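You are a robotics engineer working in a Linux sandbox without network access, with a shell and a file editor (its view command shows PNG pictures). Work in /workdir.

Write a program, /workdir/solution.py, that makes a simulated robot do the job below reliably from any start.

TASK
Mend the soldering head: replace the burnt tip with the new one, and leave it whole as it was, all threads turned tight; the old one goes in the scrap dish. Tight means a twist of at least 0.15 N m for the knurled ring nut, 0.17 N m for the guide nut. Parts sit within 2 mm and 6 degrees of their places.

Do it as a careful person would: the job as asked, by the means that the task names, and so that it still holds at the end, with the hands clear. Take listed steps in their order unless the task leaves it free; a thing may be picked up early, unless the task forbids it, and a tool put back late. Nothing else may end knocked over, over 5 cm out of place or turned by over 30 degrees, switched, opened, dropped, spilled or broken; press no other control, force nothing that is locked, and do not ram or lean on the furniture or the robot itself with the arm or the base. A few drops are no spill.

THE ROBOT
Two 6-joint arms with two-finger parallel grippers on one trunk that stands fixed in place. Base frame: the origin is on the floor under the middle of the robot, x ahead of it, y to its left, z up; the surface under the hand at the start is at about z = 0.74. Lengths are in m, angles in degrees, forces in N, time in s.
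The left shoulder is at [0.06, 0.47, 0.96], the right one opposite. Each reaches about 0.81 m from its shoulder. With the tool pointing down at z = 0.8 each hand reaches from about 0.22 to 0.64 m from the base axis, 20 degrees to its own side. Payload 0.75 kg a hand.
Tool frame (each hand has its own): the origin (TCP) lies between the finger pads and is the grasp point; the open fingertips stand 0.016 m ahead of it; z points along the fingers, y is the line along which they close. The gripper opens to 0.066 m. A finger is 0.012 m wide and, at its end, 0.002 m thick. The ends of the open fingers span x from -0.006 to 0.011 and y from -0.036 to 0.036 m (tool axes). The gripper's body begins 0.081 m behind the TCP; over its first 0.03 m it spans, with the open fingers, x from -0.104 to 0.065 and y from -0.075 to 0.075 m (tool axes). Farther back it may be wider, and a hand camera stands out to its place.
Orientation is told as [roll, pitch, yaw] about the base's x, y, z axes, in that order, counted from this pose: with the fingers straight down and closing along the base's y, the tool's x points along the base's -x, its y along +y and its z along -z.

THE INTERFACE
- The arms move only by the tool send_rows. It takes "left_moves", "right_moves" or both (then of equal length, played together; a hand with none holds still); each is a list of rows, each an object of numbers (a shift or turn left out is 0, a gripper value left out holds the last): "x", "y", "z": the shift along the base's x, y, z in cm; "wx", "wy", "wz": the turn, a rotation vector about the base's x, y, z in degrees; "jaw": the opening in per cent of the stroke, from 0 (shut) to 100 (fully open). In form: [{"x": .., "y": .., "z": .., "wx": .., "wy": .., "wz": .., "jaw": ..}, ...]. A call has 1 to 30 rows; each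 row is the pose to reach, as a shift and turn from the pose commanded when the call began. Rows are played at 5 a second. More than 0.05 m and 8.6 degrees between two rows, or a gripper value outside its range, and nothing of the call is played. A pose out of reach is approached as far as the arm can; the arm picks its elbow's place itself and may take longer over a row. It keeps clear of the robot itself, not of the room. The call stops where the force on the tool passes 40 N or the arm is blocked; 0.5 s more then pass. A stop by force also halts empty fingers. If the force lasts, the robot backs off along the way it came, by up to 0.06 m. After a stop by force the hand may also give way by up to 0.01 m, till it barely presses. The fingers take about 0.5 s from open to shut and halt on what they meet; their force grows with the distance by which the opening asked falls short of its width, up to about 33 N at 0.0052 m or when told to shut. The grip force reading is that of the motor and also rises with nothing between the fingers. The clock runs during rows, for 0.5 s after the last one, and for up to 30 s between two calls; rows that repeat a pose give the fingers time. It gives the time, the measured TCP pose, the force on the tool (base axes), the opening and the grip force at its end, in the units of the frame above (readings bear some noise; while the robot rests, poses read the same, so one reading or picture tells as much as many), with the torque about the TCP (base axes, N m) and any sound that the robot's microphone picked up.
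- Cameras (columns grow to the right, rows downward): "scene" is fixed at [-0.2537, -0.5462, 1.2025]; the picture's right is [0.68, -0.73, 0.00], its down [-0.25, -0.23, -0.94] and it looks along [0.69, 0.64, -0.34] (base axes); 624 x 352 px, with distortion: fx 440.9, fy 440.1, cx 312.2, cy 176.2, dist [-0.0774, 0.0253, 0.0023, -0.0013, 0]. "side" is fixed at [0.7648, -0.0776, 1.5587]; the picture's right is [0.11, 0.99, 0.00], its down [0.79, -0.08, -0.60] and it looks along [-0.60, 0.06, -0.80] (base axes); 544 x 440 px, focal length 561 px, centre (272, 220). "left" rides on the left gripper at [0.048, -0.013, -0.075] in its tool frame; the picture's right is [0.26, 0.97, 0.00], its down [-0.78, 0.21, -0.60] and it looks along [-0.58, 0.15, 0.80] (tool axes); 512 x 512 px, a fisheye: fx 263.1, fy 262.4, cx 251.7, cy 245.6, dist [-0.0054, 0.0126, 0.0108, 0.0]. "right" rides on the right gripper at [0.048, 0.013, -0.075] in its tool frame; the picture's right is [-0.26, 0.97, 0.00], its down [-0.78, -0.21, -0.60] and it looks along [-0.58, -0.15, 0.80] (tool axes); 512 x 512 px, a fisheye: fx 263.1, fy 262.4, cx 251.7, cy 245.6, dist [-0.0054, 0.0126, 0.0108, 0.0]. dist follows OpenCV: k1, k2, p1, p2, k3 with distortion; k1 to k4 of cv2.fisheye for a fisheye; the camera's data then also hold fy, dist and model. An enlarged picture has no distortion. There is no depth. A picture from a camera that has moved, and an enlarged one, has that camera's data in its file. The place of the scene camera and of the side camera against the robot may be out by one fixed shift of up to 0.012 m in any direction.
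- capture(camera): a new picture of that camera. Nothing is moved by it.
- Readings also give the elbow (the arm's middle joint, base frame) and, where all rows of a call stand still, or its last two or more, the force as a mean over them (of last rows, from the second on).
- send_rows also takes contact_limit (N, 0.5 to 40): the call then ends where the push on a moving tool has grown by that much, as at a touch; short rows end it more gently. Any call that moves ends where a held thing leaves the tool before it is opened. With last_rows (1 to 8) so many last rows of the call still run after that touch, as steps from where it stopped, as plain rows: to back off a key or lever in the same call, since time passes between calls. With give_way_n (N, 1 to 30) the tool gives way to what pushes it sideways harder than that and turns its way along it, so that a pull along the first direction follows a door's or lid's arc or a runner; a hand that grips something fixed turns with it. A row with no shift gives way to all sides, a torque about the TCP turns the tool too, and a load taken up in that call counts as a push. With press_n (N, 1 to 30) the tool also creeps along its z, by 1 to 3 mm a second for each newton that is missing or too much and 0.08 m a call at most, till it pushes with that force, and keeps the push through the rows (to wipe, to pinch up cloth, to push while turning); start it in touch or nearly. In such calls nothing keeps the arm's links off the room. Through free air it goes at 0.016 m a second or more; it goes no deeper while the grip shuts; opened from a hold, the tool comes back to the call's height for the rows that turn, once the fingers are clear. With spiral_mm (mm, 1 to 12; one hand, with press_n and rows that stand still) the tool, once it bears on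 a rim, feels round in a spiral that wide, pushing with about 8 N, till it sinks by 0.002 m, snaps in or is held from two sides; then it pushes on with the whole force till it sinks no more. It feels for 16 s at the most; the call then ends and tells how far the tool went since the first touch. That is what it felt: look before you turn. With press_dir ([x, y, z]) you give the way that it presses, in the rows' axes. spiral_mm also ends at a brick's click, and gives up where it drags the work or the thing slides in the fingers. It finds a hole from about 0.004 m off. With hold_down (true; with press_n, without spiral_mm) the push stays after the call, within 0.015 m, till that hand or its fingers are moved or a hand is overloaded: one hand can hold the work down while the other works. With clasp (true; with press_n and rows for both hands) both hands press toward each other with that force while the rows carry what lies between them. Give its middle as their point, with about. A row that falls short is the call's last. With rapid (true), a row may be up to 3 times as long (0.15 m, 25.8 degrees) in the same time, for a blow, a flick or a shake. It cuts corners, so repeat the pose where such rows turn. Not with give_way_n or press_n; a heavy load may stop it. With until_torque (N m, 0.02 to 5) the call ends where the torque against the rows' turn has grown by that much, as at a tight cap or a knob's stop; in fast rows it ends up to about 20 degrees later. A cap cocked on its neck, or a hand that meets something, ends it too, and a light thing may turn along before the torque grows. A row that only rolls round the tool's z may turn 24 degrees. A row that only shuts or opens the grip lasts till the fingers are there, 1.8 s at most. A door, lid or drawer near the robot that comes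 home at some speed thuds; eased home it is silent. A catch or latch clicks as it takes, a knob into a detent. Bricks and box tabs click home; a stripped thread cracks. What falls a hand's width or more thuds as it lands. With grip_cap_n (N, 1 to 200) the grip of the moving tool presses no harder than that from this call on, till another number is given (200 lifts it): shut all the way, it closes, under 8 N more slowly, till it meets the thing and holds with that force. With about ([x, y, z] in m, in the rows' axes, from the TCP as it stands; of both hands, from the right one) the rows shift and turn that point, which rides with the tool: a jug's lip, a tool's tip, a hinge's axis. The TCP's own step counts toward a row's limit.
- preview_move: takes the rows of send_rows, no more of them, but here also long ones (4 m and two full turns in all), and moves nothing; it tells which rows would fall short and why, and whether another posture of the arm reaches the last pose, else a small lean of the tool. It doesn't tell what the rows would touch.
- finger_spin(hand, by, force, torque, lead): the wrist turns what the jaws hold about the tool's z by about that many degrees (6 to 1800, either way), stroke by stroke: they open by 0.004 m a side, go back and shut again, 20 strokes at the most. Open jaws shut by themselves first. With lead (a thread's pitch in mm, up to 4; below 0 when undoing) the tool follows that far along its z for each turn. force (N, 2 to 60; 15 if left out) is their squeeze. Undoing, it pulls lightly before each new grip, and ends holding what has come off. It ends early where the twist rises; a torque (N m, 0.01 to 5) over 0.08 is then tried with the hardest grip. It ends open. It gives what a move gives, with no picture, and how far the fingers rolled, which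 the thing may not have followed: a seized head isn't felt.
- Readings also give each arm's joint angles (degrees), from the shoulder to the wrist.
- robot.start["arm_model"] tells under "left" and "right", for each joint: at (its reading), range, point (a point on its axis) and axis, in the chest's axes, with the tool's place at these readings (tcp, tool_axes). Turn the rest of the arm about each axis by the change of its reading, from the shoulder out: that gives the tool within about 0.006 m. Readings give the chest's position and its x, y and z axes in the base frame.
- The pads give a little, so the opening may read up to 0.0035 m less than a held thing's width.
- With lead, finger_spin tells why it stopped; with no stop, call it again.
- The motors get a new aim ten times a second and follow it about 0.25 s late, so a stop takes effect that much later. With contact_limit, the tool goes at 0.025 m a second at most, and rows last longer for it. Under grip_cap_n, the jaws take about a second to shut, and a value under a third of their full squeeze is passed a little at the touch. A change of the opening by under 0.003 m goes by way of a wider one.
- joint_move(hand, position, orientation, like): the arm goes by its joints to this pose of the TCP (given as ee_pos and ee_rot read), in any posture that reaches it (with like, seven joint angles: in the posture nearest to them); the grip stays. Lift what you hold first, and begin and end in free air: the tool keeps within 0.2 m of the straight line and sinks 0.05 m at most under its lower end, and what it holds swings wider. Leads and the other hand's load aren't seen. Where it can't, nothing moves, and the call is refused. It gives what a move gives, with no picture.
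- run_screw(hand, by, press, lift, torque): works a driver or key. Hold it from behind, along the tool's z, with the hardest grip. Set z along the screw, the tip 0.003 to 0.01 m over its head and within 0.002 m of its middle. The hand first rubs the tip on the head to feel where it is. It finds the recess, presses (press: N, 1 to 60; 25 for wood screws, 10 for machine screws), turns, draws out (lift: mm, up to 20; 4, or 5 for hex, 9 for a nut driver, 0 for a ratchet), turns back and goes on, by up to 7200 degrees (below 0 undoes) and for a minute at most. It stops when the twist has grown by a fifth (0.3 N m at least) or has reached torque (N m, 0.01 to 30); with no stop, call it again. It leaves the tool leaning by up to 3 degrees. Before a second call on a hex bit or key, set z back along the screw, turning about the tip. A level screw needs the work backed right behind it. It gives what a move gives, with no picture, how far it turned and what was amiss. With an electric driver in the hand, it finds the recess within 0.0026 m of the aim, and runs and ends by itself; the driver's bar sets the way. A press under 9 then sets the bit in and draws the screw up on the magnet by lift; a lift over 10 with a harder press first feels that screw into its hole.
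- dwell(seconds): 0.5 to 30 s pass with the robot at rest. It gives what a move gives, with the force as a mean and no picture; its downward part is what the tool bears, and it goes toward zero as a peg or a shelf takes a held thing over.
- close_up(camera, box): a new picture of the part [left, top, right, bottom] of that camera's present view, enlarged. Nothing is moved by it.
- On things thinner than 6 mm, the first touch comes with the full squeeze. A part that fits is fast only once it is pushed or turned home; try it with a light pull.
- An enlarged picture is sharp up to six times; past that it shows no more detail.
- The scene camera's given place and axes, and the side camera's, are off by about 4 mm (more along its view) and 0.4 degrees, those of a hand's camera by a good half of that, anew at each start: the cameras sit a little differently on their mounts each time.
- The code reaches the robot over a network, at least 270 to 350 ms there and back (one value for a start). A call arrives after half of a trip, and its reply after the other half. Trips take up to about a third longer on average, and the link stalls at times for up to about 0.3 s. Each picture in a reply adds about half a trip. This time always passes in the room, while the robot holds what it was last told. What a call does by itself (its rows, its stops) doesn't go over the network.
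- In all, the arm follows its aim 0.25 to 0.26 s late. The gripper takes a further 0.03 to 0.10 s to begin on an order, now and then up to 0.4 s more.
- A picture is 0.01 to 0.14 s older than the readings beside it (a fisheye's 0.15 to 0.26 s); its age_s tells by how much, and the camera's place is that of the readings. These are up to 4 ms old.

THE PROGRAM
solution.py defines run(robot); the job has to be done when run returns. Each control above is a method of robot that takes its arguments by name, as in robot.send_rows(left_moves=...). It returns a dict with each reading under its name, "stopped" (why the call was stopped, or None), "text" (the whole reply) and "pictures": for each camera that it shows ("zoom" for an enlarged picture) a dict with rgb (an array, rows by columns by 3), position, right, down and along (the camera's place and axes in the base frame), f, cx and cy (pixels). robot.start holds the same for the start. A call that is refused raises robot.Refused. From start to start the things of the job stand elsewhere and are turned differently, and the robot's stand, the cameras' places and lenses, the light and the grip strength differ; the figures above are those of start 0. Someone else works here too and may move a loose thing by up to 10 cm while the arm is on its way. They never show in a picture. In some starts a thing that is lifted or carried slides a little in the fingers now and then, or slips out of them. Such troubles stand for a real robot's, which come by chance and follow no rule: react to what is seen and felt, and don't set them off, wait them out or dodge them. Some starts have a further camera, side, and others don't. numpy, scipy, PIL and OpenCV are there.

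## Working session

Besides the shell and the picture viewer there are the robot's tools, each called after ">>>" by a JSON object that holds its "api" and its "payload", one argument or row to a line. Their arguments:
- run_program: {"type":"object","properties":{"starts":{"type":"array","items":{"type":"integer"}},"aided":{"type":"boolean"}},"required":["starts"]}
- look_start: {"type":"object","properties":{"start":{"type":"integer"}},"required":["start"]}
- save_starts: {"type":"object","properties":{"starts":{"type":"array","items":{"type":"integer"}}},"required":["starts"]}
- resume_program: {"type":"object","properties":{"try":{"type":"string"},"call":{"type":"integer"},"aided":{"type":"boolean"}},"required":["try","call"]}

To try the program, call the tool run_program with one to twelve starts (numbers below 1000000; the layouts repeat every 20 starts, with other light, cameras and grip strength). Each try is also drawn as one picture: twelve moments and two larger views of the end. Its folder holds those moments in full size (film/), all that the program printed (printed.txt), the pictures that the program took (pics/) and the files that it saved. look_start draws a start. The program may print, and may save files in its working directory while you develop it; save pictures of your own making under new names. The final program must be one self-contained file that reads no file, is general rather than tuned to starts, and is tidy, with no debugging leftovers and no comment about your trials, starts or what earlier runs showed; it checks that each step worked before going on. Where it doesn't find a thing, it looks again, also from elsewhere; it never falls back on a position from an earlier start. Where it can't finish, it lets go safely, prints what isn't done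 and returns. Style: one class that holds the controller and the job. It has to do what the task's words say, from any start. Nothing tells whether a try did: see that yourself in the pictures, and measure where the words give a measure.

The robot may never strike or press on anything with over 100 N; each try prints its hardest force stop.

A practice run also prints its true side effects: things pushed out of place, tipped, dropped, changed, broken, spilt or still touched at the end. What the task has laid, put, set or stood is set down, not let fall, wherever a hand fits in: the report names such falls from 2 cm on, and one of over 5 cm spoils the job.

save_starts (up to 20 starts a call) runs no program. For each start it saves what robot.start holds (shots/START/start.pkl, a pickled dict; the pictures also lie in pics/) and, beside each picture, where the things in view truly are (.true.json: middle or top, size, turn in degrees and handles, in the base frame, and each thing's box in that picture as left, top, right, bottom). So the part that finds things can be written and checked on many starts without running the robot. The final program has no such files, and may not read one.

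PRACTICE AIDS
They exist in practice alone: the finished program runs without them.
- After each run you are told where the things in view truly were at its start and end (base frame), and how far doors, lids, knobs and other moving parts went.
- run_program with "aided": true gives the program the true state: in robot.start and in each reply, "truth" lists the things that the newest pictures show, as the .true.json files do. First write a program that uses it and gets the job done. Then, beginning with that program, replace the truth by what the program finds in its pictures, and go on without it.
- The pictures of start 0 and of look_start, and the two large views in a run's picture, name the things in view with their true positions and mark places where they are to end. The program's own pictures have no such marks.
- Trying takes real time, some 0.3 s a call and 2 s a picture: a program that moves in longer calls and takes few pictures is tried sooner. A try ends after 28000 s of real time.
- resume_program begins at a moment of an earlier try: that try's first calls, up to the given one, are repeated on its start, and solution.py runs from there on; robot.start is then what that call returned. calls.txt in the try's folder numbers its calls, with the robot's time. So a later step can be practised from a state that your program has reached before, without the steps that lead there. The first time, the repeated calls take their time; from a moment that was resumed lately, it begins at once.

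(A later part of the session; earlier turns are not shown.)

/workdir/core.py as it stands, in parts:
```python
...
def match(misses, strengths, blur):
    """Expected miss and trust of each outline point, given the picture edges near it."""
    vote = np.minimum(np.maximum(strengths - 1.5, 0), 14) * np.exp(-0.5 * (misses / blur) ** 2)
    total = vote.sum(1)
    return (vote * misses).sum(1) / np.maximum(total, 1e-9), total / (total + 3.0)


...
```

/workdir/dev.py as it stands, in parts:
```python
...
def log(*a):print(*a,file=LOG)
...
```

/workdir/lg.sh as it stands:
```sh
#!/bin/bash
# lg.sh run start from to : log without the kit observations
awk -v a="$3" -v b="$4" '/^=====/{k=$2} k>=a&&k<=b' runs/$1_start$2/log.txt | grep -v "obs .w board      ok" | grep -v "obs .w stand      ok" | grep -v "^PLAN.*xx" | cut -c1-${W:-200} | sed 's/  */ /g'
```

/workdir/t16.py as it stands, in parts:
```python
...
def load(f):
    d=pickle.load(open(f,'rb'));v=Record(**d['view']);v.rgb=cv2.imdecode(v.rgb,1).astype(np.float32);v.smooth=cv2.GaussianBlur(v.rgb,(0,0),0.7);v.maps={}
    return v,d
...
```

```bash
cd /workdir; for s in 84 81; do echo "== $s"; W=200 ./lg.sh 034 $s 8 10 | grep "obs .z.* ok \|FOUND\|=====\|TROUBLE\|PLAN" | cut -c1-190 | head -42; done
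```

```text
== 84
===== 8 fit the sleeve and the ring nut
PLAN sleeve left lean 42 tool 42 side -0
 249 obs lz sleeve ok ag 0.77 n 246 sur 0.3 [ 0.06 0.03 -0.02 -0.07 -0.03 -0. ] 0.1s [-56.39 192.67 769.06] z [0.03 0.02] yaw 0.1 TRUE[249] [-56. 192. 769.] yaw -72.0 tilt 0
PLAN put board [ -43.96 -217.71 761. ] tilt 94 tool 52
 264 obs lz sleeve ok ag 0.63 n 252 sur 0.8 [-0.05 -0.07 0.6 0.36 0.35 -0.01] 0.1s [ -63.14 -213.76 776.14] z [-56.25 10.49] yaw 171.8 TRUE[264] [ -63. -215. 776.] yaw -102.0 tilt 93
!!!!! TROUBLE 274 Trouble('laid down') ['<lambda>:1578', 'fit:1775', 'lay:1774']
 301 obs rz sleeve ok ag 0.69 n 69 sur 1.8 [ 0.93 -0.4 0.11 -2.68 -3.61 0.25] 0.1s [ -50.2 -212.13 758.9 ] z [ 55.82 -12.95] yaw 110.2 TRUE[301] [ -61. -218. 759.] yaw -104.0 tilt 97
FOUND 301 sleeve board [ -50.2 -212.13 758.9 ] z [ 55.82 -12.95] yaw 110.2 tilt 90 TRUE[301] [ -61. -218. 759.] yaw -104.0 tilt 97
PLAN sleeve right lean 60 tool 30 side 0
!!!!! TROUBLE 306 Trouble('the sleeve is not where it was') ['<lambda>:1578', 'fit:1775', 'fit:1459', 'carry:1398', 'take:1732', 'take:1288', 'reach_round:1273']
 375 obs rz sleeve ok ag 0.63 n 60 sur 2.1 [ 0.1 0.78 0.18 3.8 2.55 -0.31] 0.1s [-208.08 -112.93 752.03] z [56.89 0.9 ] yaw -172.8 TRUE[375] [ -61. -218. 759.] yaw -104.0 tilt 97
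FOUND 375 sleeve board [-208.08 -112.93 752.03] z [56.89 0.9 ] yaw -172.8 tilt 97 TRUE[375] [ -61. -218. 759.] yaw -104.0 tilt 97
PLAN sleeve right lean 66 tool 31 side -1
!!!!! TROUBLE 380 Trouble('the sleeve is not where it was') ['<lambda>:1578', 'fit:1775', 'fit:1459', 'carry:1398', 'take:1732', 'take:1288', 'reach_round:1273']
 385 obs rz sleeve ok ag 0.67 n 28 sur 2.8 [ 1.07 -0.91 -0.73 -4.68 -4.36 -0. ] 0.1s [ -2.58 -2.45 851.54] z [-4.32 4.62] yaw 0.4 TRUE[385] [ -61. -218. 759.] yaw -104.0 tilt 97
FOUND 385 sleeve stand [ -2.58 -2.45 851.54] z [-4.32 4.62] yaw 0.4 tilt 6 TRUE[385] [ -61. -218. 759.] yaw -104.0 tilt 97
===== 9 tighten the ring nut
PLAN turn ring nut left lean 0.0 hd -150
!!!!! TROUBLE 392 Trouble('the ring nut is not where it was') ['<lambda>:1579', 'screw_tight:1545', 'reach_round:1273']
 401 obs lz ring nut ok ag 0.64 n 68 sur 0.8 [ 0.04 -0.02 0.2 -1.35 -1.28 0. ] 0.1s [ 21.91 -179.82 774.96] z [-53.68 -20.01] yaw -159.9 TRUE[401] [ -44. -222. 760.] yaw 77.0 tilt 90
FOUND 401 ring nut board [ 21.91 -179.82 774.96] z [-53.68 -20.01] yaw -159.9 tilt 89 TRUE[401] [ -44. -222. 760.] yaw 77.0 tilt 90
PLAN ring nut right lean 54 tool 35 side 0
!!!!! TROUBLE 407 Trouble('the ring nut is not where it was') ['<lambda>:1579', 'screw_tight:1543', 'fit:1775', 'fit:1459', 'carry:1398', 'take:1732', 'take:1288', 'reach_round:1273']
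 415 obs rz ring nut ok ag 0.66 n 104 sur 0.5 [ 0.41 0.28 0.08 -0.42 -1.11 -0.02] 0.1s [ -44.17 -221.73 760.23] z [-55.98 11.88] yaw 168.2 TRUE[415] [ -44. -222. 760.] yaw 77.0 tilt 90
FOUND 415 ring nut board [ -44.17 -221.73 760.23] z [-55.98 11.88] yaw 168.2 tilt 87 TRUE[415] [ -44. -222. 760.] yaw 77.0 tilt 90
PLAN ring nut right lean 42 tool 45 side 0
!!!!! TROUBLE 420 Trouble('the ring nut is not where it was') ['<lambda>:1579', 'screw_tight:1543', 'fit:1775', 'fit:1459', 'carry:1398', 'take:1732', 'take:1288', 'reach_round:1273']
 428 obs rz ring nut ok ag 0.59 n 147 sur 4.7 [ 5.36 -5.77 -1.88 -0.12 6.08 -0.09] 0.1s [ -42.28 -222.03 757.35] z [-55.5 12.74] yaw -12.6 TRUE[428] [ -44. -222. 760.] yaw 77.0 tilt 90
FOUND 428 ring nut board [ -42.28 -222.03 757.35] z [-55.5 12.74] yaw -12.6 tilt 96 TRUE[428] [ -44. -222. 760.] yaw 77.0 tilt 90
PLAN ring nut right lean 54 tool 42 side -0
 433 obs rz ring nut ok ag 0.53 n 372 sur 3.6 [ 2.64 -0.14 -0.2 0.48 -2.81 -0.53] 0.1s [ -41.89 -221.89 755.14] z [-55.64 13.11] yaw -4.7 TRUE[433] [ -44. -222. 760.] yaw 77.0 tilt 90
PLAN put stand [ 0. 0. 829.5] tilt 0 tool 54
 447 obs rz ring nut ok ag 0.50 n 415 sur 2.8 [ 0.09 -0.27 -1.05 0.73 4.79 -0.08] 0.1s [ -4.3 -2.9 906. ] z [4.51 2.34] yaw 30.0 TRUE[447] [ -9. -6. 909.] yaw -23.0 tilt 3
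 452 obs rz ring nut ok ag 0.51 n 416 sur 0.2 [-0.04 0.01 0.02 0.09 0.09 0.06] 0.1s [ -3.97 -1.98 903.97] z [ 0.04 -0.22] yaw 30.2 TRUE[452] [ -9. -5. 907.] yaw -23.0 tilt 9
 465 obs rz ring nut ok ag 0.77 n 306 sur 0.8 [ 0.39 0.12 -0.39 0.1 -0.32 -0.01] 0.1s [ -3.29 -1.97 837.21] z [-0.27 -0.08] yaw 0.2 TRUE[465] [ -3. -2. 837.] yaw -23.0 tilt 0
PLAN turn ring nut left lean 0.0 hd -150
 472 obs lz ring nut ok ag 0.57 n 436 sur 1.6 [-0.36 0.23 0.07 -0.2 -0.14 0.01] 0.1s [ -3.38 -1.73 837.48] z [-0.07 0.1 ] yaw 0.2 TRUE[472] [ -3. -2. 837.] yaw -23.0 tilt 0
 485 obs lz ring nut ok ag 0.60 n 444 sur 0.7 [-0.11 -0.05 -0.04 -0.08 -0.18 0.01] 0.1s [ -3.48 -1.33 836.21] z [-0.14 0.13] yaw 0.2 TRUE[485] [ -3. -2. 836.] yaw -15.0 tilt 0
 492 obs lz ring nut ok ag 0.60 n 445 sur 0.5 [ 0.06 -0.04 0.02 -0.04 -0.12 0. ] 0.1s [ -3.51 -1.19 835.08] z [-0.18 0.15] yaw 0.2 TRUE[492] [ -3. -2. 835.] yaw 172.0 tilt 0
 499 obs lz ring nut ok ag 0.57 n 444 sur 0.3 [-0.04 0.01 0.2 0.05 0.05 0.02] 0.1s [ -3.69 -1.08 834.17] z [-0.18 0.14] yaw 0.2 TRUE[499] [ -3. -2. 834.] yaw -3.0 tilt 0
 511 obs lz ring nut ok ag 0.56 n 444 sur 0.6 [-0.06 -0.14 0.42 -0.03 -0.03 0. ] 0.1s [ -3.64 -1.01 833.27] z [-0.18 0.15] yaw 0.2 TRUE[511] [ -3. -2. 833.] yaw -72.0 tilt 0
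===== 10 fit the wire guide
== 81
===== 8 fit the sleeve and the ring nut
PLAN sleeve left lean 42 tool 42 side -0
 258 obs lz sleeve ok ag 0.77 n 246 sur 0.6 [ 0.09 -0.16 -0.09 -0.03 0.07 0.01] 0.1s [-58.67 193.17 769.05] z [0.09 0.12] yaw -75.2 TRUE[258] [-59. 193. 769.] yaw -87.0 tilt 0
PLAN put board [ -60.28 -239.46 761. ] tilt 94 tool 52
 270 obs lz sleeve ok ag 0.53 n 257 sur 1.7 [-0.29 -0.3 1.16 0.37 0.69 0.07] 0.1s [ -73.13 -225.6 779.13] z [-40.74 40.17] yaw 132.4 TRUE[270] [ -73. -226. 779.] yaw -151.0 tilt 94
!!!!! TROUBLE 275 Trouble('laid down') ['<lambda>:1578', 'fit:1775', 'lay:1774']
 281 obs rz sleeve ok ag 0.60 n 30 sur 1.4 [-0.99 0.47 0.68 -0.32 -0.39 0.22] 0.1s [ -2.29 0.46 852.63] z [-0.38 0.32] yaw 0.8 TRUE[281] [ -74. -230. 758.] yaw -169.0 tilt 101
FOUND 281 sleeve stand [ -2.29 0.46 852.63] z [-0.38 0.32] yaw 0.8 tilt 0 TRUE[281] [ -74. -230. 758.] yaw -169.0 tilt 101
===== 9 tighten the ring nut
PLAN turn ring nut left lean 0.0 hd -150
!!!!! TROUBLE 288 Trouble('the ring nut is not where it was') ['<lambda>:1579', 'screw_tight:1545', 'reach_round:1273']
 332 obs lz ring nut ok ag 0.57 n 129 sur 1.8 [ 0.85 -0.26 0.51 1.7 4.41 -0.05] 0.1s [-40.38 31.24 773.81] z [-57.03 -0.3 ] yaw 1.6 TRUE[332] [ -63. -242. 760.] yaw 44.0 tilt 90
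FOUND 332 ring nut board [-40.38 31.24 773.81] z [-57.03 -0.3 ] yaw 1.6 tilt 96 TRUE[332] [ -63. -242. 760.] yaw 44.0 tilt 90
PLAN ring nut left lean 60 tool 36 side 0
!!!!! TROUBLE 337 Trouble('the ring nut is not where it was') ['<lambda>:1579', 'screw_tight:1543', 'fit:1775', 'fit:1459', 'carry:1398', 'take:1732', 'take:1288', 'reach_round:1273']
 355 obs lz ring nut ok ag 0.57 n 43 sur 0.4 [ 0.1 -0.04 -0.03 -0.86 0.02 0. ] 0.1s [-211.5 -30.76 752.45] z [-30.19 48.7 ] yaw -61.5 TRUE[355] [ -63. -242. 760.] yaw 44.0 tilt 90
FOUND 355 ring nut board [-211.5 -30.76 752.45] z [-30.19 48.7 ] yaw -61.5 tilt 90 TRUE[355] [ -63. -242. 760.] yaw 44.0 tilt 90
PLAN ring nut left lean 66 tool 24 side -0
!!!!! TROUBLE 360 Trouble('the ring nut is not where it was') ['<lambda>:1579', 'screw_tight:1543', 'fit:1775', 'fit:1459', 'carry:1398', 'take:1732', 'take:1288', 'reach_round:1273']
 426 obs lz ring nut ok ag 0.68 n 100 sur 0.5 [-0.01 -0.01 0.05 -0.53 1.35 0.01] 0.1s [-406.18 -151.96 753.03] z [ 54.64 -17.14] yaw 162.0 TRUE[426] [ -63. -242. 760.] yaw 44.0 tilt 90
FOUND 426 ring nut board [-406.18 -151.96 753.03] z [ 54.64 -17.14] yaw 162.0 tilt 92 TRUE[426] [ -63. -242. 760.] yaw 44.0 tilt 90
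PLAN ring nut right lean 54 tool 38 side 0
!!!!! TROUBLE 432 Trouble('the ring nut is not where it was') ['<lambda>:1579', 'screw_tight:1543', 'fit:1775', 'fit:1459', 'carry:1398', 'take:1732', 'take:1288', 'reach_round:1273']
 523 obs rz ring nut ok ag 0.69 n 27 sur 1.9 [-1.17 0.96 0.07 3.16 2.47 0.05] 0.1s [-422.23 64.34 753.75] z [54.03 18.93] yaw -160.0 TRUE[523] [ -63. -242. 760.] yaw 44.0 tilt 90
FOUND 523 ring nut board [-422.23 64.34 753.75] z [54.03 18.93] yaw -160.0 tilt 92 TRUE[523] [ -63. -242. 760.] yaw 44.0 tilt 90
PLAN ring nut left lean 66 tool 26 side 0
!!!!! TROUBLE 530 Trouble('the ring nut is not where it was') ['<lambda>:1579', 'screw_tight:1543', 'fit:1775', 'fit:1459', 'carry:1398', 'take:1732', 'take:1288', 'reach_round:1273']
 642 obs rz ring nut ok ag 0.82 n 100 sur 0.3 [-0.01 0.02 0.04 0.46 0.47 -0.01] 0.1s [-539.75 -92.68 753.01] z [48.57 30.38] yaw -146.1 TRUE[642] [ -63. -242. 760.] yaw 44.0 tilt 90
FOUND 642 ring nut board [-539.75 -92.68 753.01] z [48.57 30.38] yaw -146.1 tilt 91 TRUE[642] [ -63. -242. 760.] yaw 44.0 tilt 90
PLAN ring nut right lean 48 tool 43 side -0
!!!!! TROUBLE 647 Trouble('the ring nut is not where it was') ['<lambda>:1579', 'screw_tight:1543', 'fit:1775', 'fit:1459', 'carry:1398', 'take:1732', 'take:1288', 'reach_round:1273']
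```

```bash
cd /workdir; grep -h -B1 "^FOUND" runs/03[1-4]*/log.txt | grep "obs .z" | sed 's/  */ /g' | cut -c1-200
```

```text
 390 obs lz guide nut ok ag 0.80 n 234 sur 0.5 [-0.41 0.13 0.69 -0.04 0.07 -0.29] 0.1s [ 20.82 133.91 757.66] z [ 0.98 -0.26] yaw -0.2 TRUE[390] [ 21. 134. 758.] yaw 97.0 tilt 0
 204 obs rz burnt tip ok ag 0.76 n 195 sur 0.4 [-0.35 -0.08 0.09 -0.11 0.33 -0.01] 0.1s [ -26.71 -223.3 757.19] z [52.99 21.65] yaw -158.5 TRUE[204] [ -26. -224. 757.] yaw -57.0 tilt 92
 208 obs rz burnt tip ok ag 0.65 n 153 sur 0.5 [ 0.68 0.38 -0.36 -0.49 -0.09 -0.01] 0.1s [ -11.24 -177.63 753.93] z [ 1.09 -57.26] yaw 90.9 TRUE[208] [ -49. -177. 757.] yaw 41.0 tilt 92
 84 obs lz guide nut ok ag 0.79 n 207 sur 1.5 [ 0.35 -0.4 -0.93 -2.24 -3.78 -0.04] 0.1s [-59.79 142.77 756.56] z [-4.14 2.39] yaw 0.1 TRUE[84] [-61. 143. 758.] yaw 81.0 tilt 0
 225 obs rz burnt tip ok ag 0.73 n 182 sur 0.7 [ 0.96 -0.18 -0.07 -0.27 -1.48 0.02] 0.1s [ 29.96 -268.88 756.02] z [22.46 52.72] yaw -118.6 TRUE[225] [ 30. -269. 757.] yaw -17.0 tilt 92
 391 obs rz guide nut ok ag 0.69 n 418 sur 0.5 [-0.24 -0.07 0.6 -0.15 0.68 0. ] 0.1s [ -1.22 -70.82 871.42] z [0.67 0.16] yaw 1.6 TRUE[391] [ -1. -70. 871.] yaw 52.0 tilt 0
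 85 obs lz guide nut ok ag 0.79 n 218 sur 0.6 [-0.57 -0.09 0.73 0.23 1.14 -0.09] 0.1s [-52.98 140.13 757.92] z [ 0.82 -0.28] yaw -0.1 TRUE[85] [-53. 140. 758.] yaw 65.0 tilt 0
 114 obs lz wire guide ok ag 0.78 n 428 sur 0.2 [ 0.07 0.05 -0.16 0.22 0.16 0.26] 0.1s [ 7.3 166.28 768.01] z [ 0.14 -0.33] yaw 11.2 TRUE[114] [ 2. 193. 781.] yaw -79.0 tilt 0
 186 obs lz sleeve ok ag 0.82 n 132 sur 0.5 [-0.66 0.19 0.67 0.49 -0.19 -0.03] 0.1s [-55.18 192.3 768.85] z [-0.82 0.18] yaw 0.1 TRUE[186] [-55. 192. 769.] yaw -42.0 tilt 0
 244 obs lz new tip ok ag 0.77 n 82 sur 0.4 [ 0.26 -0.06 -0.04 -0.05 0.17 0. ] 0.1s [ 0.69 -1.39 862.03] z [0.17 0.05] yaw -0.4 TRUE[244] [ 1. -2. 862.] yaw -102.0 tilt 0
 374 obs rz guide nut ok ag 0.73 n 417 sur 0.9 [-0.59 -0.3 0.48 0.04 0.56 -0.02] 0.1s [ 0.07 -71.69 871.21] z [ 0.56 -0.05] yaw -0.2 TRUE[374] [ 0. -72. 871.] yaw 59.0 tilt 0
 95 obs lz wire guide ok ag 0.74 n 552 sur 0.2 [ 0.02 -0.08 0.31 0.26 -0.21 0. ] 0.1s [ -3.34 -73.19 865.26] z [-0.2 -0.26] yaw 1.0 TRUE[95] [ -3. -46. 878.] yaw -89.0 tilt 0
 228 obs rz burnt tip ok ag 0.62 n 127 sur 0.6 [-1.36 -0.35 0.48 0.21 -0.27 0.02] 0.1s [ 157.47 -275.85 745.93] z [ -1.93 -57.24] yaw 88.5 TRUE[228] [ -13. -219. 757.] yaw 47.0 tilt 92
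 411 obs lz guide nut ok ag 0.78 n 220 sur 0.9 [-0.64 0.08 1.59 0.76 1.04 0.09] 0.1s [-57.97 145.35 758.23] z [ 0.72 -0.66] yaw 0.1 TRUE[411] [-58. 145. 758.] yaw 66.0 tilt 0
 433 obs lz guide nut ok ag 0.59 n 435 sur 1.0 [-0.33 0.45 1.26 0.41 0.08 -0.01] 0.1s [ -3.41 -71.75 871.9 ] z [ 0.09 -0.41] yaw 1.5 TRUE[433] [ -3. -72. 871.] yaw 49.0 tilt 0
 95 obs lz wire guide ok ag 0.79 n 441 sur 0.2 [-0.04 0.01 0.32 0.37 0.06 0.23] 0.1s [ 1.65 153.39 768.09] z [ 0.05 -0.46] yaw -0.1 TRUE[95] [ 2. 181. 781.] yaw -90.0 tilt 0
 177 obs lz burnt tip ok ag 0.76 n 86 sur 0.4 [ 0.19 -0.17 0.29 0.1 0.29 0. ] 0.1s [ -3.02 -3.01 862.29] z [ 0.29 -0.11] yaw -1.4 TRUE[177] [ -3. -2. 862.] yaw -90.0 tilt 0
 202 obs rz burnt tip ok ag 0.70 n 167 sur 0.3 [-0.14 0.07 -0.04 -0.04 -0.94 -0.01] 0.1s [ 48.7 -306.06 756.46] z [-33.37 46.57] yaw -53.9 TRUE[202] [ 49. -310. 753.] yaw 40.0 tilt 86
 258 obs lz sleeve ok ag 0.65 n 145 sur 1.6 [-0.05 0.34 -0.49 1.55 4.31 -0.01] 0.1s [ -3.34 -2.66 851.58] z [ 4.22 -1.64] yaw -1.3 TRUE[258] [ -3. -2. 852.] yaw -107.0 tilt 0
 334 obs lz wire guide ok ag 0.77 n 433 sur 0.1 [-0.11 -0.08 -0.01 0.26 -0.03 0.04] 0.1s [ 4.2 154.07 767.93] z [ 0.05 -0.41] yaw -0.0 TRUE[334] [ 4. 182. 781.] yaw -90.0 tilt 0
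 357 obs lz guide nut ok ag 0.72 n 201 sur 0.7 [ 0.89 -0.16 -1.01 -0.37 -0.9 0.31] 0.1s [ 85.11 -75.48 755.37] z [0.63 0.27] yaw 179.8 TRUE[357] [ 86. -76. 755.] yaw 76.0 tilt 180
 229 obs lz burnt tip ok ag 0.72 n 166 sur 0.7 [-0.43 -0.14 -1.13 -0.03 0.38 0. ] 0.1s [ -48.42 -182.02 757.65] z [-39.24 41.7 ] yaw -46.8 TRUE[229] [ -48. -182. 757.] yaw -143.0 tilt 92
 150 obs lz sleeve ok ag 0.70 n 170 sur 0.3 [-0.13 0.14 -0. 0.3 0.32 0. ] 0.1s [ -3.1 -4.24 851.95] z [ 0.34 -0.28] yaw 3.6 TRUE[150] [ -3. -4. 852.] yaw -86.0 tilt 0
 292 obs lz sleeve ok ag 0.66 n 144 sur 1.1 [ 0.34 0.54 -0.9 0.3 1.16 -0. ] 0.1s [ -2.42 -2.93 851.32] z [ 1.16 -0.23] yaw 3.6 TRUE[292] [ -2. -3. 852.] yaw -69.0 tilt 0
 391 obs lz guide nut ok ag 0.81 n 195 sur 2.3 [ 0.45 -0.5 -1.49 -1.49 -6.36 -0.04] 0.1s [-55.79 142.83 755.93] z [-6.9 1.36] yaw 0.1 TRUE[391] [-56. 143. 758.] yaw 78.0 tilt 0
 419 obs lz guide nut ok ag 0.59 n 62 sur 0.6 [-0.53 0.43 -0.13 -0.5 1.54 0.1 ] 0.1s [-169.82 -95.42 753.19] z [ 0.47 -57.27] yaw 87.4 TRUE[419] [-170. -96. 752.] yaw 180.0 tilt 90
 459 obs lz guide nut ok ag 0.68 n 153 sur 0.9 [ 0.67 -0.27 -0.4 -0.08 2.42 0.01] 0.1s [-168.86 -95.58 751.92] z [ 0.05 -57.18] yaw 89.8 TRUE[459] [-170. -96. 752.] yaw 180.0 tilt 90
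 180 obs lz burnt tip ok ag 0.74 n 80 sur 0.2 [-0.16 -0.04 -0.05 0.13 0.22 0. ] 0.1s [ -2.33 -2. 861.93] z [ 0.22 -0.12] yaw 0.1 TRUE[180] [ -2. -1. 862.] yaw -91.0 tilt 0
 263 obs lz new tip ok ag 0.55 n 135 sur 1.0 [ 2.06 1.18 -0.31 0.61 0.67 0.05] 0.1s [146.52 97.52 743.44] z [ 5.88 -56.92] yaw 96.0 TRUE[263] [ 72. 5. 758.] yaw -57.0 tilt 107
 123 obs rz wire guide ok ag 0.78 n 79 sur 6.4 [ -4.36 -1.77 0.51 -0.62 1.31 -25.87] 0.1s [ -6.36 -71.92 886.47] z [1.64 0.33] yaw -27.1 TRUE[123] [-71. 25. 760.] yaw -54.0 tilt 84
 159 obs rz wire guide ok ag 0.79 n 79 sur 6.3 [ -3.95 -1.59 1.62 0.46 1.02 -26.44] 0.1s [ -6.2 -71.88 887.47] z [ 0.98 -0.65] yaw -27.6 TRUE[159] [-71. 25. 760.] yaw -54.0 tilt 84
 195 obs rz wire guide ok ag 0.77 n 79 sur 5.9 [ -3.32 -1.4 1.24 0.48 1.06 -26.54] 0.1s [ -5.87 -71.9 887.22] z [ 0.95 -0.69] yaw -27.7 TRUE[195] [-71. 25. 760.] yaw -54.0 tilt 84
 221 obs lz wire guide ok ag 0.63 n 25 sur 0.4 [ 0.11 -0.32 0.11 1.09 -0.32 0.2 ] 0.1s [-69.79 44.77 764.9 ] z [ 0.95 -2.75] yaw 37.7 TRUE[221] [-71. 25. 760.] yaw -54.0 tilt 84
 387 obs rz new tip ok ag 0.57 n 156 sur 1.1 [-0.46 -0.33 1.47 0.77 1.95 -0.06] 0.1s [156.8 7.73 745.37] z [ 11.11 -56.01] yaw 103.4 TRUE[387] [-13. 7. 881.] yaw -74.0 tilt 25
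 244 obs lz burnt tip ok ag 0.63 n 182 sur 0.4 [ 0.32 0.26 0.08 -0.07 0.87 0.07] 0.1s [ -49.31 -180.11 756.19] z [-42.8 37.96] yaw -42.1 TRUE[244] [ -49. -180. 757.] yaw -132.0 tilt 92
 275 obs lz new tip ok ag 0.76 n 78 sur 0.9 [ 0.57 0.28 -0.08 0. 0.18 -0. ] 0.1s [ -2.77 -4.78 862.01] z [0.18 0.01] yaw 4.6 TRUE[275] [ -3. -5. 862.] yaw -80.0 tilt 0
 298 obs lz sleeve ok ag 0.66 n 137 sur 2.3 [ 0.31 0.22 -2.74 1.76 4.26 -0. ] 0.1s [ -3.07 -4.81 849.92] z [ 4.34 -1.39] yaw 4.7 TRUE[298] [ -3. -5. 852.] yaw -89.0 tilt 0
 371 obs lz wire guide ok ag 0.79 n 428 sur 0.1 [0.06 0.09 0.02 0.17 0.06 0.2 ] 0.1s [ 4.92 152.59 768.02] z [ 0.22 -0.4 ] yaw 3.2 TRUE[371] [ 3. 179. 781.] yaw -87.0 tilt 0
 85 obs lz guide nut ok ag 0.81 n 197 sur 2.3 [ 0.65 -0.54 -1.14 -3.12 -5.89 0.04] 0.1s [-59.44 143.64 756.58] z [-6. 3.16] yaw 0.1 TRUE[85] [-60. 144. 758.] yaw 122.0 tilt 0
 179 obs lz sleeve ok ag 0.83 n 130 sur 0.5 [-0.42 -0.08 0.9 -0.11 0.32 0.04] 0.1s [-56.37 192.85 769.3 ] z [-0.38 -0.06] yaw 0.4 TRUE[179] [-56. 192. 769.] yaw -61.0 tilt 0
 217 obs rz burnt tip ok ag 0.58 n 199 sur 1.0 [-1.12 0.22 -0.64 -1.31 -1.49 0.01] 0.1s [ 186.88 -203.29 746.38] z [-3.69 57.18] yaw 100.5 TRUE[217] [ -3. -259. 757.] yaw -95.0 tilt 92
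 240 obs lz new tip ok ag 0.78 n 81 sur 0.2 [ 0.05 0.15 0.07 -0.07 0.1 -0. ] 0.1s [ -3.3 -2.08 862.04] z [0.1 0.07] yaw 1.0 TRUE[240] [ -3. -2. 862.] yaw -78.0 tilt 0
 196 obs lz burnt tip ok ag 0.59 n 62 sur 0.9 [-1.16 0.3 0.8 0.37 -1.26 -0.01] 0.1s [175.84 46.79 746.42] z [50.27 27.5 ] yaw -150.0 TRUE[196] [ 22. -47. 780.] yaw 68.0 tilt 131
 281 obs rz sleeve ok ag 0.60 n 30 sur 1.4 [-0.99 0.47 0.68 -0.32 -0.39 0.22] 0.1s [ -2.29 0.46 852.63] z [-0.38 0.32] yaw 0.8 TRUE[281] [ -74. -230. 758.] yaw -169.0 tilt 101
 332 obs lz ring nut ok ag 0.57 n 129 sur 1.8 [ 0.85 -0.26 0.51 1.7 4.41 -0.05] 0.1s [-40.38 31.24 773.81] z [-57.03 -0.3 ] yaw 1.6 TRUE[332] [ -63. -242. 760.] yaw 44.0 tilt 90
 355 obs lz ring nut ok ag 0.57 n 43 sur 0.4 [ 0.1 -0.04 -0.03 -0.86 0.02 0. ] 0.1s [-211.5 -30.76 752.45] z [-30.19 48.7 ] yaw -61.5 TRUE[355] [ -63. -242. 760.] yaw 44.0 tilt 90
 426 obs lz ring nut ok ag 0.68 n 100 sur 0.5 [-0.01 -0.01 0.05 -0.53 1.35 0.01] 0.1s [-406.18 -151.96 753.03] z [ 54.64 -17.14] yaw 162.0 TRUE[426] [ -63. -242. 760.] yaw 44.0 tilt 90
 523 obs rz ring nut ok ag 0.69 n 27 sur 1.9 [-1.17 0.96 0.07 3.16 2.47 0.05] 0.1s [-422.23 64.34 753.75] z [54.03 18.93] yaw -160.0 TRUE[523] [ -63. -242. 760.] yaw 44.0 tilt 90
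 642 obs rz ring nut ok ag 0.82 n 100 sur 0.3 [-0.01 0.02 0.04 0.46 0.47 -0.01] 0.1s [-539.75 -92.68 753.01] z [48.57 30.38] yaw -146.1 TRUE[642] [ -63. -242. 760.] yaw 44.0 tilt 90
 411 obs lz guide nut ok ag 0.82 n 173 sur 0.3 [-0.28 0.35 0.38 0.31 -0.02 0.06] 0.1s [-58.37 144.9 758. ] z [ 0.29 -0.7 ] yaw 0.1 TRUE[411] [-58. 145. 758.] yaw 99.0 tilt 0
 464 obs lz guide nut ok ag 0.82 n 173 sur 0.4 [-0.36 0.42 0.71 0.37 0.23 0.02] 0.1s [-58.37 144.88 757.99] z [ 0.43 -0.81] yaw -0.0 TRUE[464] [-58. 145. 758.] yaw 99.0 tilt 0
 320 obs lz sleeve ok ag 0.56 n 38 sur 1.3 [-0.1 1.75 1.37 -0.66 -0.43 0.07] 0.1s [ 59.06 210.87 752.57] z [ -7.66 -56.66] yaw 80.7 TRUE[320] [ 57. 206. 758.] yaw 21.0 tilt 99
 372 obs lz sleeve ok ag 0.64 n 26 sur 0.5 [ 0.5 0.58 0.06 0.67 0.53 -0.02] 0.1s [ 71.97 505.87 751.81] z [-54.2 -17.99] yaw 19.3 TRUE[372] [ 57. 206. 758.] yaw 21.0 tilt 99
 466 obs lz sleeve ok ag 0.57 n 124 sur 3.0 [ 1.8 1.3 -2.16 4.77 -1.95 -0.41] 0.1s [ 72.19 224.91 758.67] z [-57.16 2.32] yaw 10.6 TRUE[466] [ 57. 206. 758.] yaw 21.0 tilt 99
 533 obs lz sleeve ok ag 0.56 n 148 sur 1.2 [ 0.92 0.75 0.18 -0.42 3.29 0.07] 0.1s [ 54.54 203.59 760.19] z [ -3.13 -56.81] yaw 86.2 TRUE[533] [ 57. 206. 758.] yaw 21.0 tilt 99
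 301 obs rz sleeve ok ag 0.69 n 69 sur 1.8 [ 0.93 -0.4 0.11 -2.68 -3.61 0.25] 0.1s [ -50.2 -212.13 758.9 ] z [ 55.82 -12.95] yaw 110.2 TRUE[301] [ -61. -218. 759.] yaw -104.0 tilt 97
 375 obs rz sleeve ok ag 0.63 n 60 sur 2.1 [ 0.1 0.78 0.18 3.8 2.55 -0.31] 0.1s [-208.08 -112.93 752.03] z [56.89 0.9 ] yaw -172.8 TRUE[375] [ -61. -218. 759.] yaw -104.0 tilt 97
 385 obs rz sleeve ok ag 0.67 n 28 sur 2.8 [ 1.07 -0.91 -0.73 -4.68 -4.36 -0. ] 0.1s [ -2.58 -2.45 851.54] z [-4.32 4.62] yaw 0.4 TRUE[385] [ -61. -218. 759.] yaw -104.0 tilt 97
 401 obs lz ring nut ok ag 0.64 n 68 sur 0.8 [ 0.04 -0.02 0.2 -1.35 -1.28 0. ] 0.1s [ 21.91 -179.82 774.96] z [-53.68 -20.01] yaw -159.9 TRUE[401] [ -44. -222. 760.] yaw 77.0 tilt 90
 415 obs rz ring nut ok ag 0.66 n 104 sur 0.5 [ 0.41 0.28 0.08 -0.42 -1.11 -0.02] 0.1s [ -44.17 -221.73 760.23] z [-55.98 11.88] yaw 168.2 TRUE[415] [ -44. -222. 760.] yaw 77.0 tilt 90
 428 obs rz ring nut ok ag 0.59 n 147 sur 4.7 [ 5.36 -5.77 -1.88 -0.12 6.08 -0.09] 0.1s [ -42.28 -222.03 757.35] z [-55.5 12.74] yaw -12.6 TRUE[428] [ -44. -222. 760.] yaw 77.0 tilt 90
 533 obs lz wire guide ok ag 0.74 n 427 sur 0.3 [-0.21 0.01 0.53 0.18 -0. 0.08] 0.1s [ -1.75 150.63 768.2 ] z [-0.12 -0.34] yaw -5.6 TRUE[533] [ 1. 178. 781.] yaw -96.0 tilt 0
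 273 obs lz sleeve ok ag 0.59 n 44 sur 3.4 [-0.04 -0.04 0.53 0.55 10.23 0. ] 0.1s [ 87.94 330.88 751.69] z [-48.42 27.22] yaw -28.9 TRUE[273] [-37. 212. 761.] yaw -74.0 tilt 99
 326 obs lz sleeve ok ag 0.59 n 77 sur 1.8 [ 0.5 2.71 0.34 -0.62 0.9 0.08] 0.1s [-46.11 213.42 761.41] z [55.88 11.74] yaw -169.6 TRUE[326] [-37. 212. 761.] yaw -74.0 tilt 99
 339 obs lz sleeve ok ag 0.57 n 134 sur 2.2 [-1. 3.39 0.36 -0.2 -0.11 -0.01] 0.1s [-44.55 211.25 762.98] z [56.43 9.73] yaw -168.8 TRUE[339] [-37. 212. 761.] yaw -74.0 tilt 99
 352 obs lz sleeve ok ag 0.63 n 130 sur 3.4 [-0.4 5.28 0.24 0.43 0.35 0.02] 0.1s [-44.88 211.07 762.75] z [56.47 9.18] yaw -169.8 TRUE[352] [-37. 212. 761.] yaw -74.0 tilt 99
 365 obs lz sleeve ok ag 0.55 n 130 sur 2.9 [-1.28 4.26 0.15 1.67 0.65 -0.02] 0.1s [-44.57 211.07 762.91] z [56.27 10.53] yaw -165.7 TRUE[365] [-37. 212. 761.] yaw -74.0 tilt 99
 433 obs lz guide nut ok ag 0.77 n 271 sur 0.3 [0.09 0.23 0.44 0.12 0.13 0.11] 0.1s [-56.66 142.27 758.48] z [ 0.11 -0.15] yaw -0.0 TRUE[433] [-57. 142. 758.] yaw 63.0 tilt 0
 499 obs lz guide nut ok ag 0.70 n 430 sur 0.2 [ 0.14 0. -0.21 0.25 -0.3 -0.07] 0.2s [-56.72 142.26 758.26] z [ 0.27 -0.25] yaw -0.0 TRUE[499] [-57. 142. 758.] yaw 63.0 tilt 0
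 200 obs rz burnt tip ok ag 0.74 n 184 sur 0.3 [-0.12 0.09 -0.46 0.03 0.38 -0.01] 0.1s [ -38.6 -133.48 753.18] z [-50.73 -26.53] yaw 27.9 TRUE[200] [ -38. -133. 753.] yaw 124.0 tilt 92
 433 obs lz guide nut ok ag 0.73 n 148 sur 1.9 [-3.55 2.62 -0.89 0.73 0.74 0.12] 0.1s [-73.64 118.04 762.17] z [29.31 49.23] yaw -127.4 TRUE[433] [-74. 118. 763.] yaw 150.0 tilt 90
```

```bash
cd /workdir; cat > t25.py <<'E'
import glob,pickle,re,numpy as np
np.set_printoptions(suppress=True,precision=0)
for d in sorted(glob.glob('runs/03[0-4]_start*')):
    fs=sorted(f for f in glob.glob(d+'/v0*.pkl'))
    last={};out=[]
    for f in fs[::2]:
        t=pickle.load(open(f,'rb')).get('truth',{})
        for k in('service stand','brown kit board','scrap dish','soldering head leaflet'):
            if k in t:
                c=np.array(t[k]['centre'])*1000
                if k in last and np.linalg.norm(c-last[k])>12:out.append(f'{k} {f[-8:-4]} {c-last[k]}')
                last[k]=c
    tr=[l.strip()[:110] for l in open(d+'/printed.txt') if 'not where' in l]
    if out or tr:print(d[5:],out,tr[:2])
E
OMP_NUM_THREADS=1 python t25.py; cat > t26.py <<'E'
import glob,re,numpy as np
R=[]
for d in sorted(glob.glob('runs/03[1-4]_start*')):
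    for l in open(d+'/log.txt'):
        m=re.match(r'\s*(\d+) settle ([\d.]+) calls (\d+) \[.*\] -> \[(.*)\]',l)
        if m:
            v=np.array(m[4].split(),float);R.append((np.hypot(*v[:2]),abs(v[2]),np.linalg.norm(v[3:]),float(m[2]),int(m[3]),d[5:],m[1]))
print(len(R))
for r in R:
    if r[0]>max(2,1.6*r[3]) or r[1]>(8 if r[3]==1.5 else 3) or r[2]>2:print(np.round(r[:5],1),r[5:])
import collections
print(sorted(collections.Counter(r[4] for r in R).items()))
E
python t26.py; grep -h "obs .z burnt tip  ok" runs/03[1-4]*/log.txt | grep "\[ *-5[0-9].* 19[0-9].* 78" | sed 's/  */ /g' | cut -c1-120 | head
```

```text
030_start8 [] ['fit the wire guide: the wire guide is not where it was', 'fit the wire guide: the wire guide is not where it was']
031_start25 [] ['take off the sleeve and the ring nut: the sleeve is not where it was', 'take off the sleeve and the ring nut: the sleeve is not where it was']
031_start27 [] ['take off the wire guide: the wire guide is not where it was', 'take off the wire guide: the wire guide is not where it was']
031_start28 [] ['fit the sleeve and the ring nut: the sleeve is not where it was', 'fit the sleeve and the ring nut: the sleeve is not where it was']
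032_start23 [] ['scrap the burnt tip: the scrap dish is not where it was', 'scrap the burnt tip: the scrap dish is not where it was']
032_start27 [] ['scrap the burnt tip: the scrap dish is not where it was', 'scrap the burnt tip: the scrap dish is not where it was']
032_start45 [] ['scrap the burnt tip: the scrap dish is not where it was', 'fit the guide nut: the guide nut is not where it was']
033_start71 [] ['take off the wire guide: the wire guide is not where it was', 'take off the wire guide: the wire guide is not where it was']
034_start81 [] ['tighten the ring nut: the ring nut is not where it was', 'tighten the ring nut: the ring nut is not where it was']
034_start83 [] ['fit the sleeve and the ring nut: the sleeve is not where it was', 'fit the sleeve and the ring nut: the sleeve is not where it was']
034_start84 [] ['fit the sleeve and the ring nut: the sleeve is not where it was', 'fit the sleeve and the ring nut: the sleeve is not where it was']
034_start86 [] ['fit the sleeve and the ring nut: the sleeve is not where it was', 'fit the sleeve and the ring nut: the sleeve is not where it was']
2230
[ 0.4  3.5  0.1  0.4 12. ] ('031_start0', '234')
[ 3.6 40.3  1.3  1.5 12. ] ('033_start67', '436')
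[ 1.9 41.4  1.   0.6 12. ] ('033_start67', '449')
[78.7 11.9 27.6  2.  12. ] ('034_start80', '280')
[11.  58.8  9.8  1.5 12. ] ('034_start82', '358')
[36.5 55.7 32.   1.5 12. ] ('034_start82', '389')
[37.  56.6 32.1  0.6 12. ] ('034_start82', '402')
[36.3 55.7 31.9  1.5 12. ] ('034_start82', '442')
[37.5 55.8 31.6  0.6 12. ] ('034_start82', '455')
[36.3 56.5 31.8  1.5 12. ] ('034_start82', '488')
[ 2.8 14.4 16.3  1.5 12. ] ('034_start88', '406')
[ 16.4  61.4 145.4   0.6  17. ] ('034_start88', '424')
[22.2  4.3 92.2  1.5 24. ] ('034_start88', '464')
[22.2 18.8 92.1  0.6 24. ] ('034_start88', '490')
[94.6 66.5 67.6  2.  12. ] ('034_start98', '235')
[(0, 768), (1, 638), (2, 361), (3, 187), (4, 125), (5, 48), (6, 26), (7, 18), (8, 7), (9, 11), (10, 12), (11, 4), (12, 22), (17, 1), (24, 2)]
 154 obs lz burnt tip ok ag 0.61 n 48 sur 1.7 [ 0.4 -0.21 -0.01 -0.16 -0.14 0. ] 0.0s [ -2.48 -4.67 862. ] z [0. 0.] yaw
 163 obs lz burnt tip ok ag 0.63 n 47 sur 0.8 [ 0.1 -0.15 -0.03 -0.06 -0.08 0. ] 0.0s [ -2.5 -4.8 861.99] z [0. 0.] yaw 
 172 obs lz burnt tip ok ag 0.64 n 48 sur 1.1 [ 0.14 -0.16 -0.02 -0.15 -0.07 0. ] 0.0s [ -2.5 -4.9 861.99] z [0. 0.] yaw
 156 obs lz burnt tip ok ag 0.78 n 26 sur 1.2 [-0.39 0.02 -0.7 0.2 -0.58 0. ] 0.1s [-57.87 193.8 780.84] z [-0.27 0.35] 
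 189 obs lz burnt tip ok ag 0.73 n 56 sur 0.8 [ 1.1 0.01 0.25 -0.13 0.25 0. ] 0.1s [-57.09 193.06 780.84] z [-0.11 0.35]
 176 obs lz burnt tip ok ag 0.78 n 28 sur 0.8 [-0.25 0.15 -0.41 -0.07 -0.36 -0. ] 0.1s [-56.07 193.57 781.13] z [-0.05 0
 212 obs lz burnt tip ok ag 0.74 n 45 sur 0.5 [0.51 0.21 0.13 0.07 0.19 0. ] 0.1s [-55.53 193.51 781.15] z [0.04 0.02] y
 172 obs lz burnt tip ok ag 0.82 n 30 sur 0.6 [-0.16 0.01 -0.36 0.03 -0.38 0. ] 0.1s [-56.03 192.61 781.18] z [0.06 0.08
 204 obs lz burnt tip ok ag 0.78 n 47 sur 1.1 [ 2.21 -0.29 0.05 -0.05 -0.06 -0. ] 0.1s [-54.02 191.79 781.16] z [0. 0.15
 158 obs lz burnt tip ok ag 0.73 n 30 sur 1.1 [-0.31 -0.12 -0.69 0.24 -0.46 0.01] 0.1s [-57.09 193.79 780.84] z [-0.04 -
```

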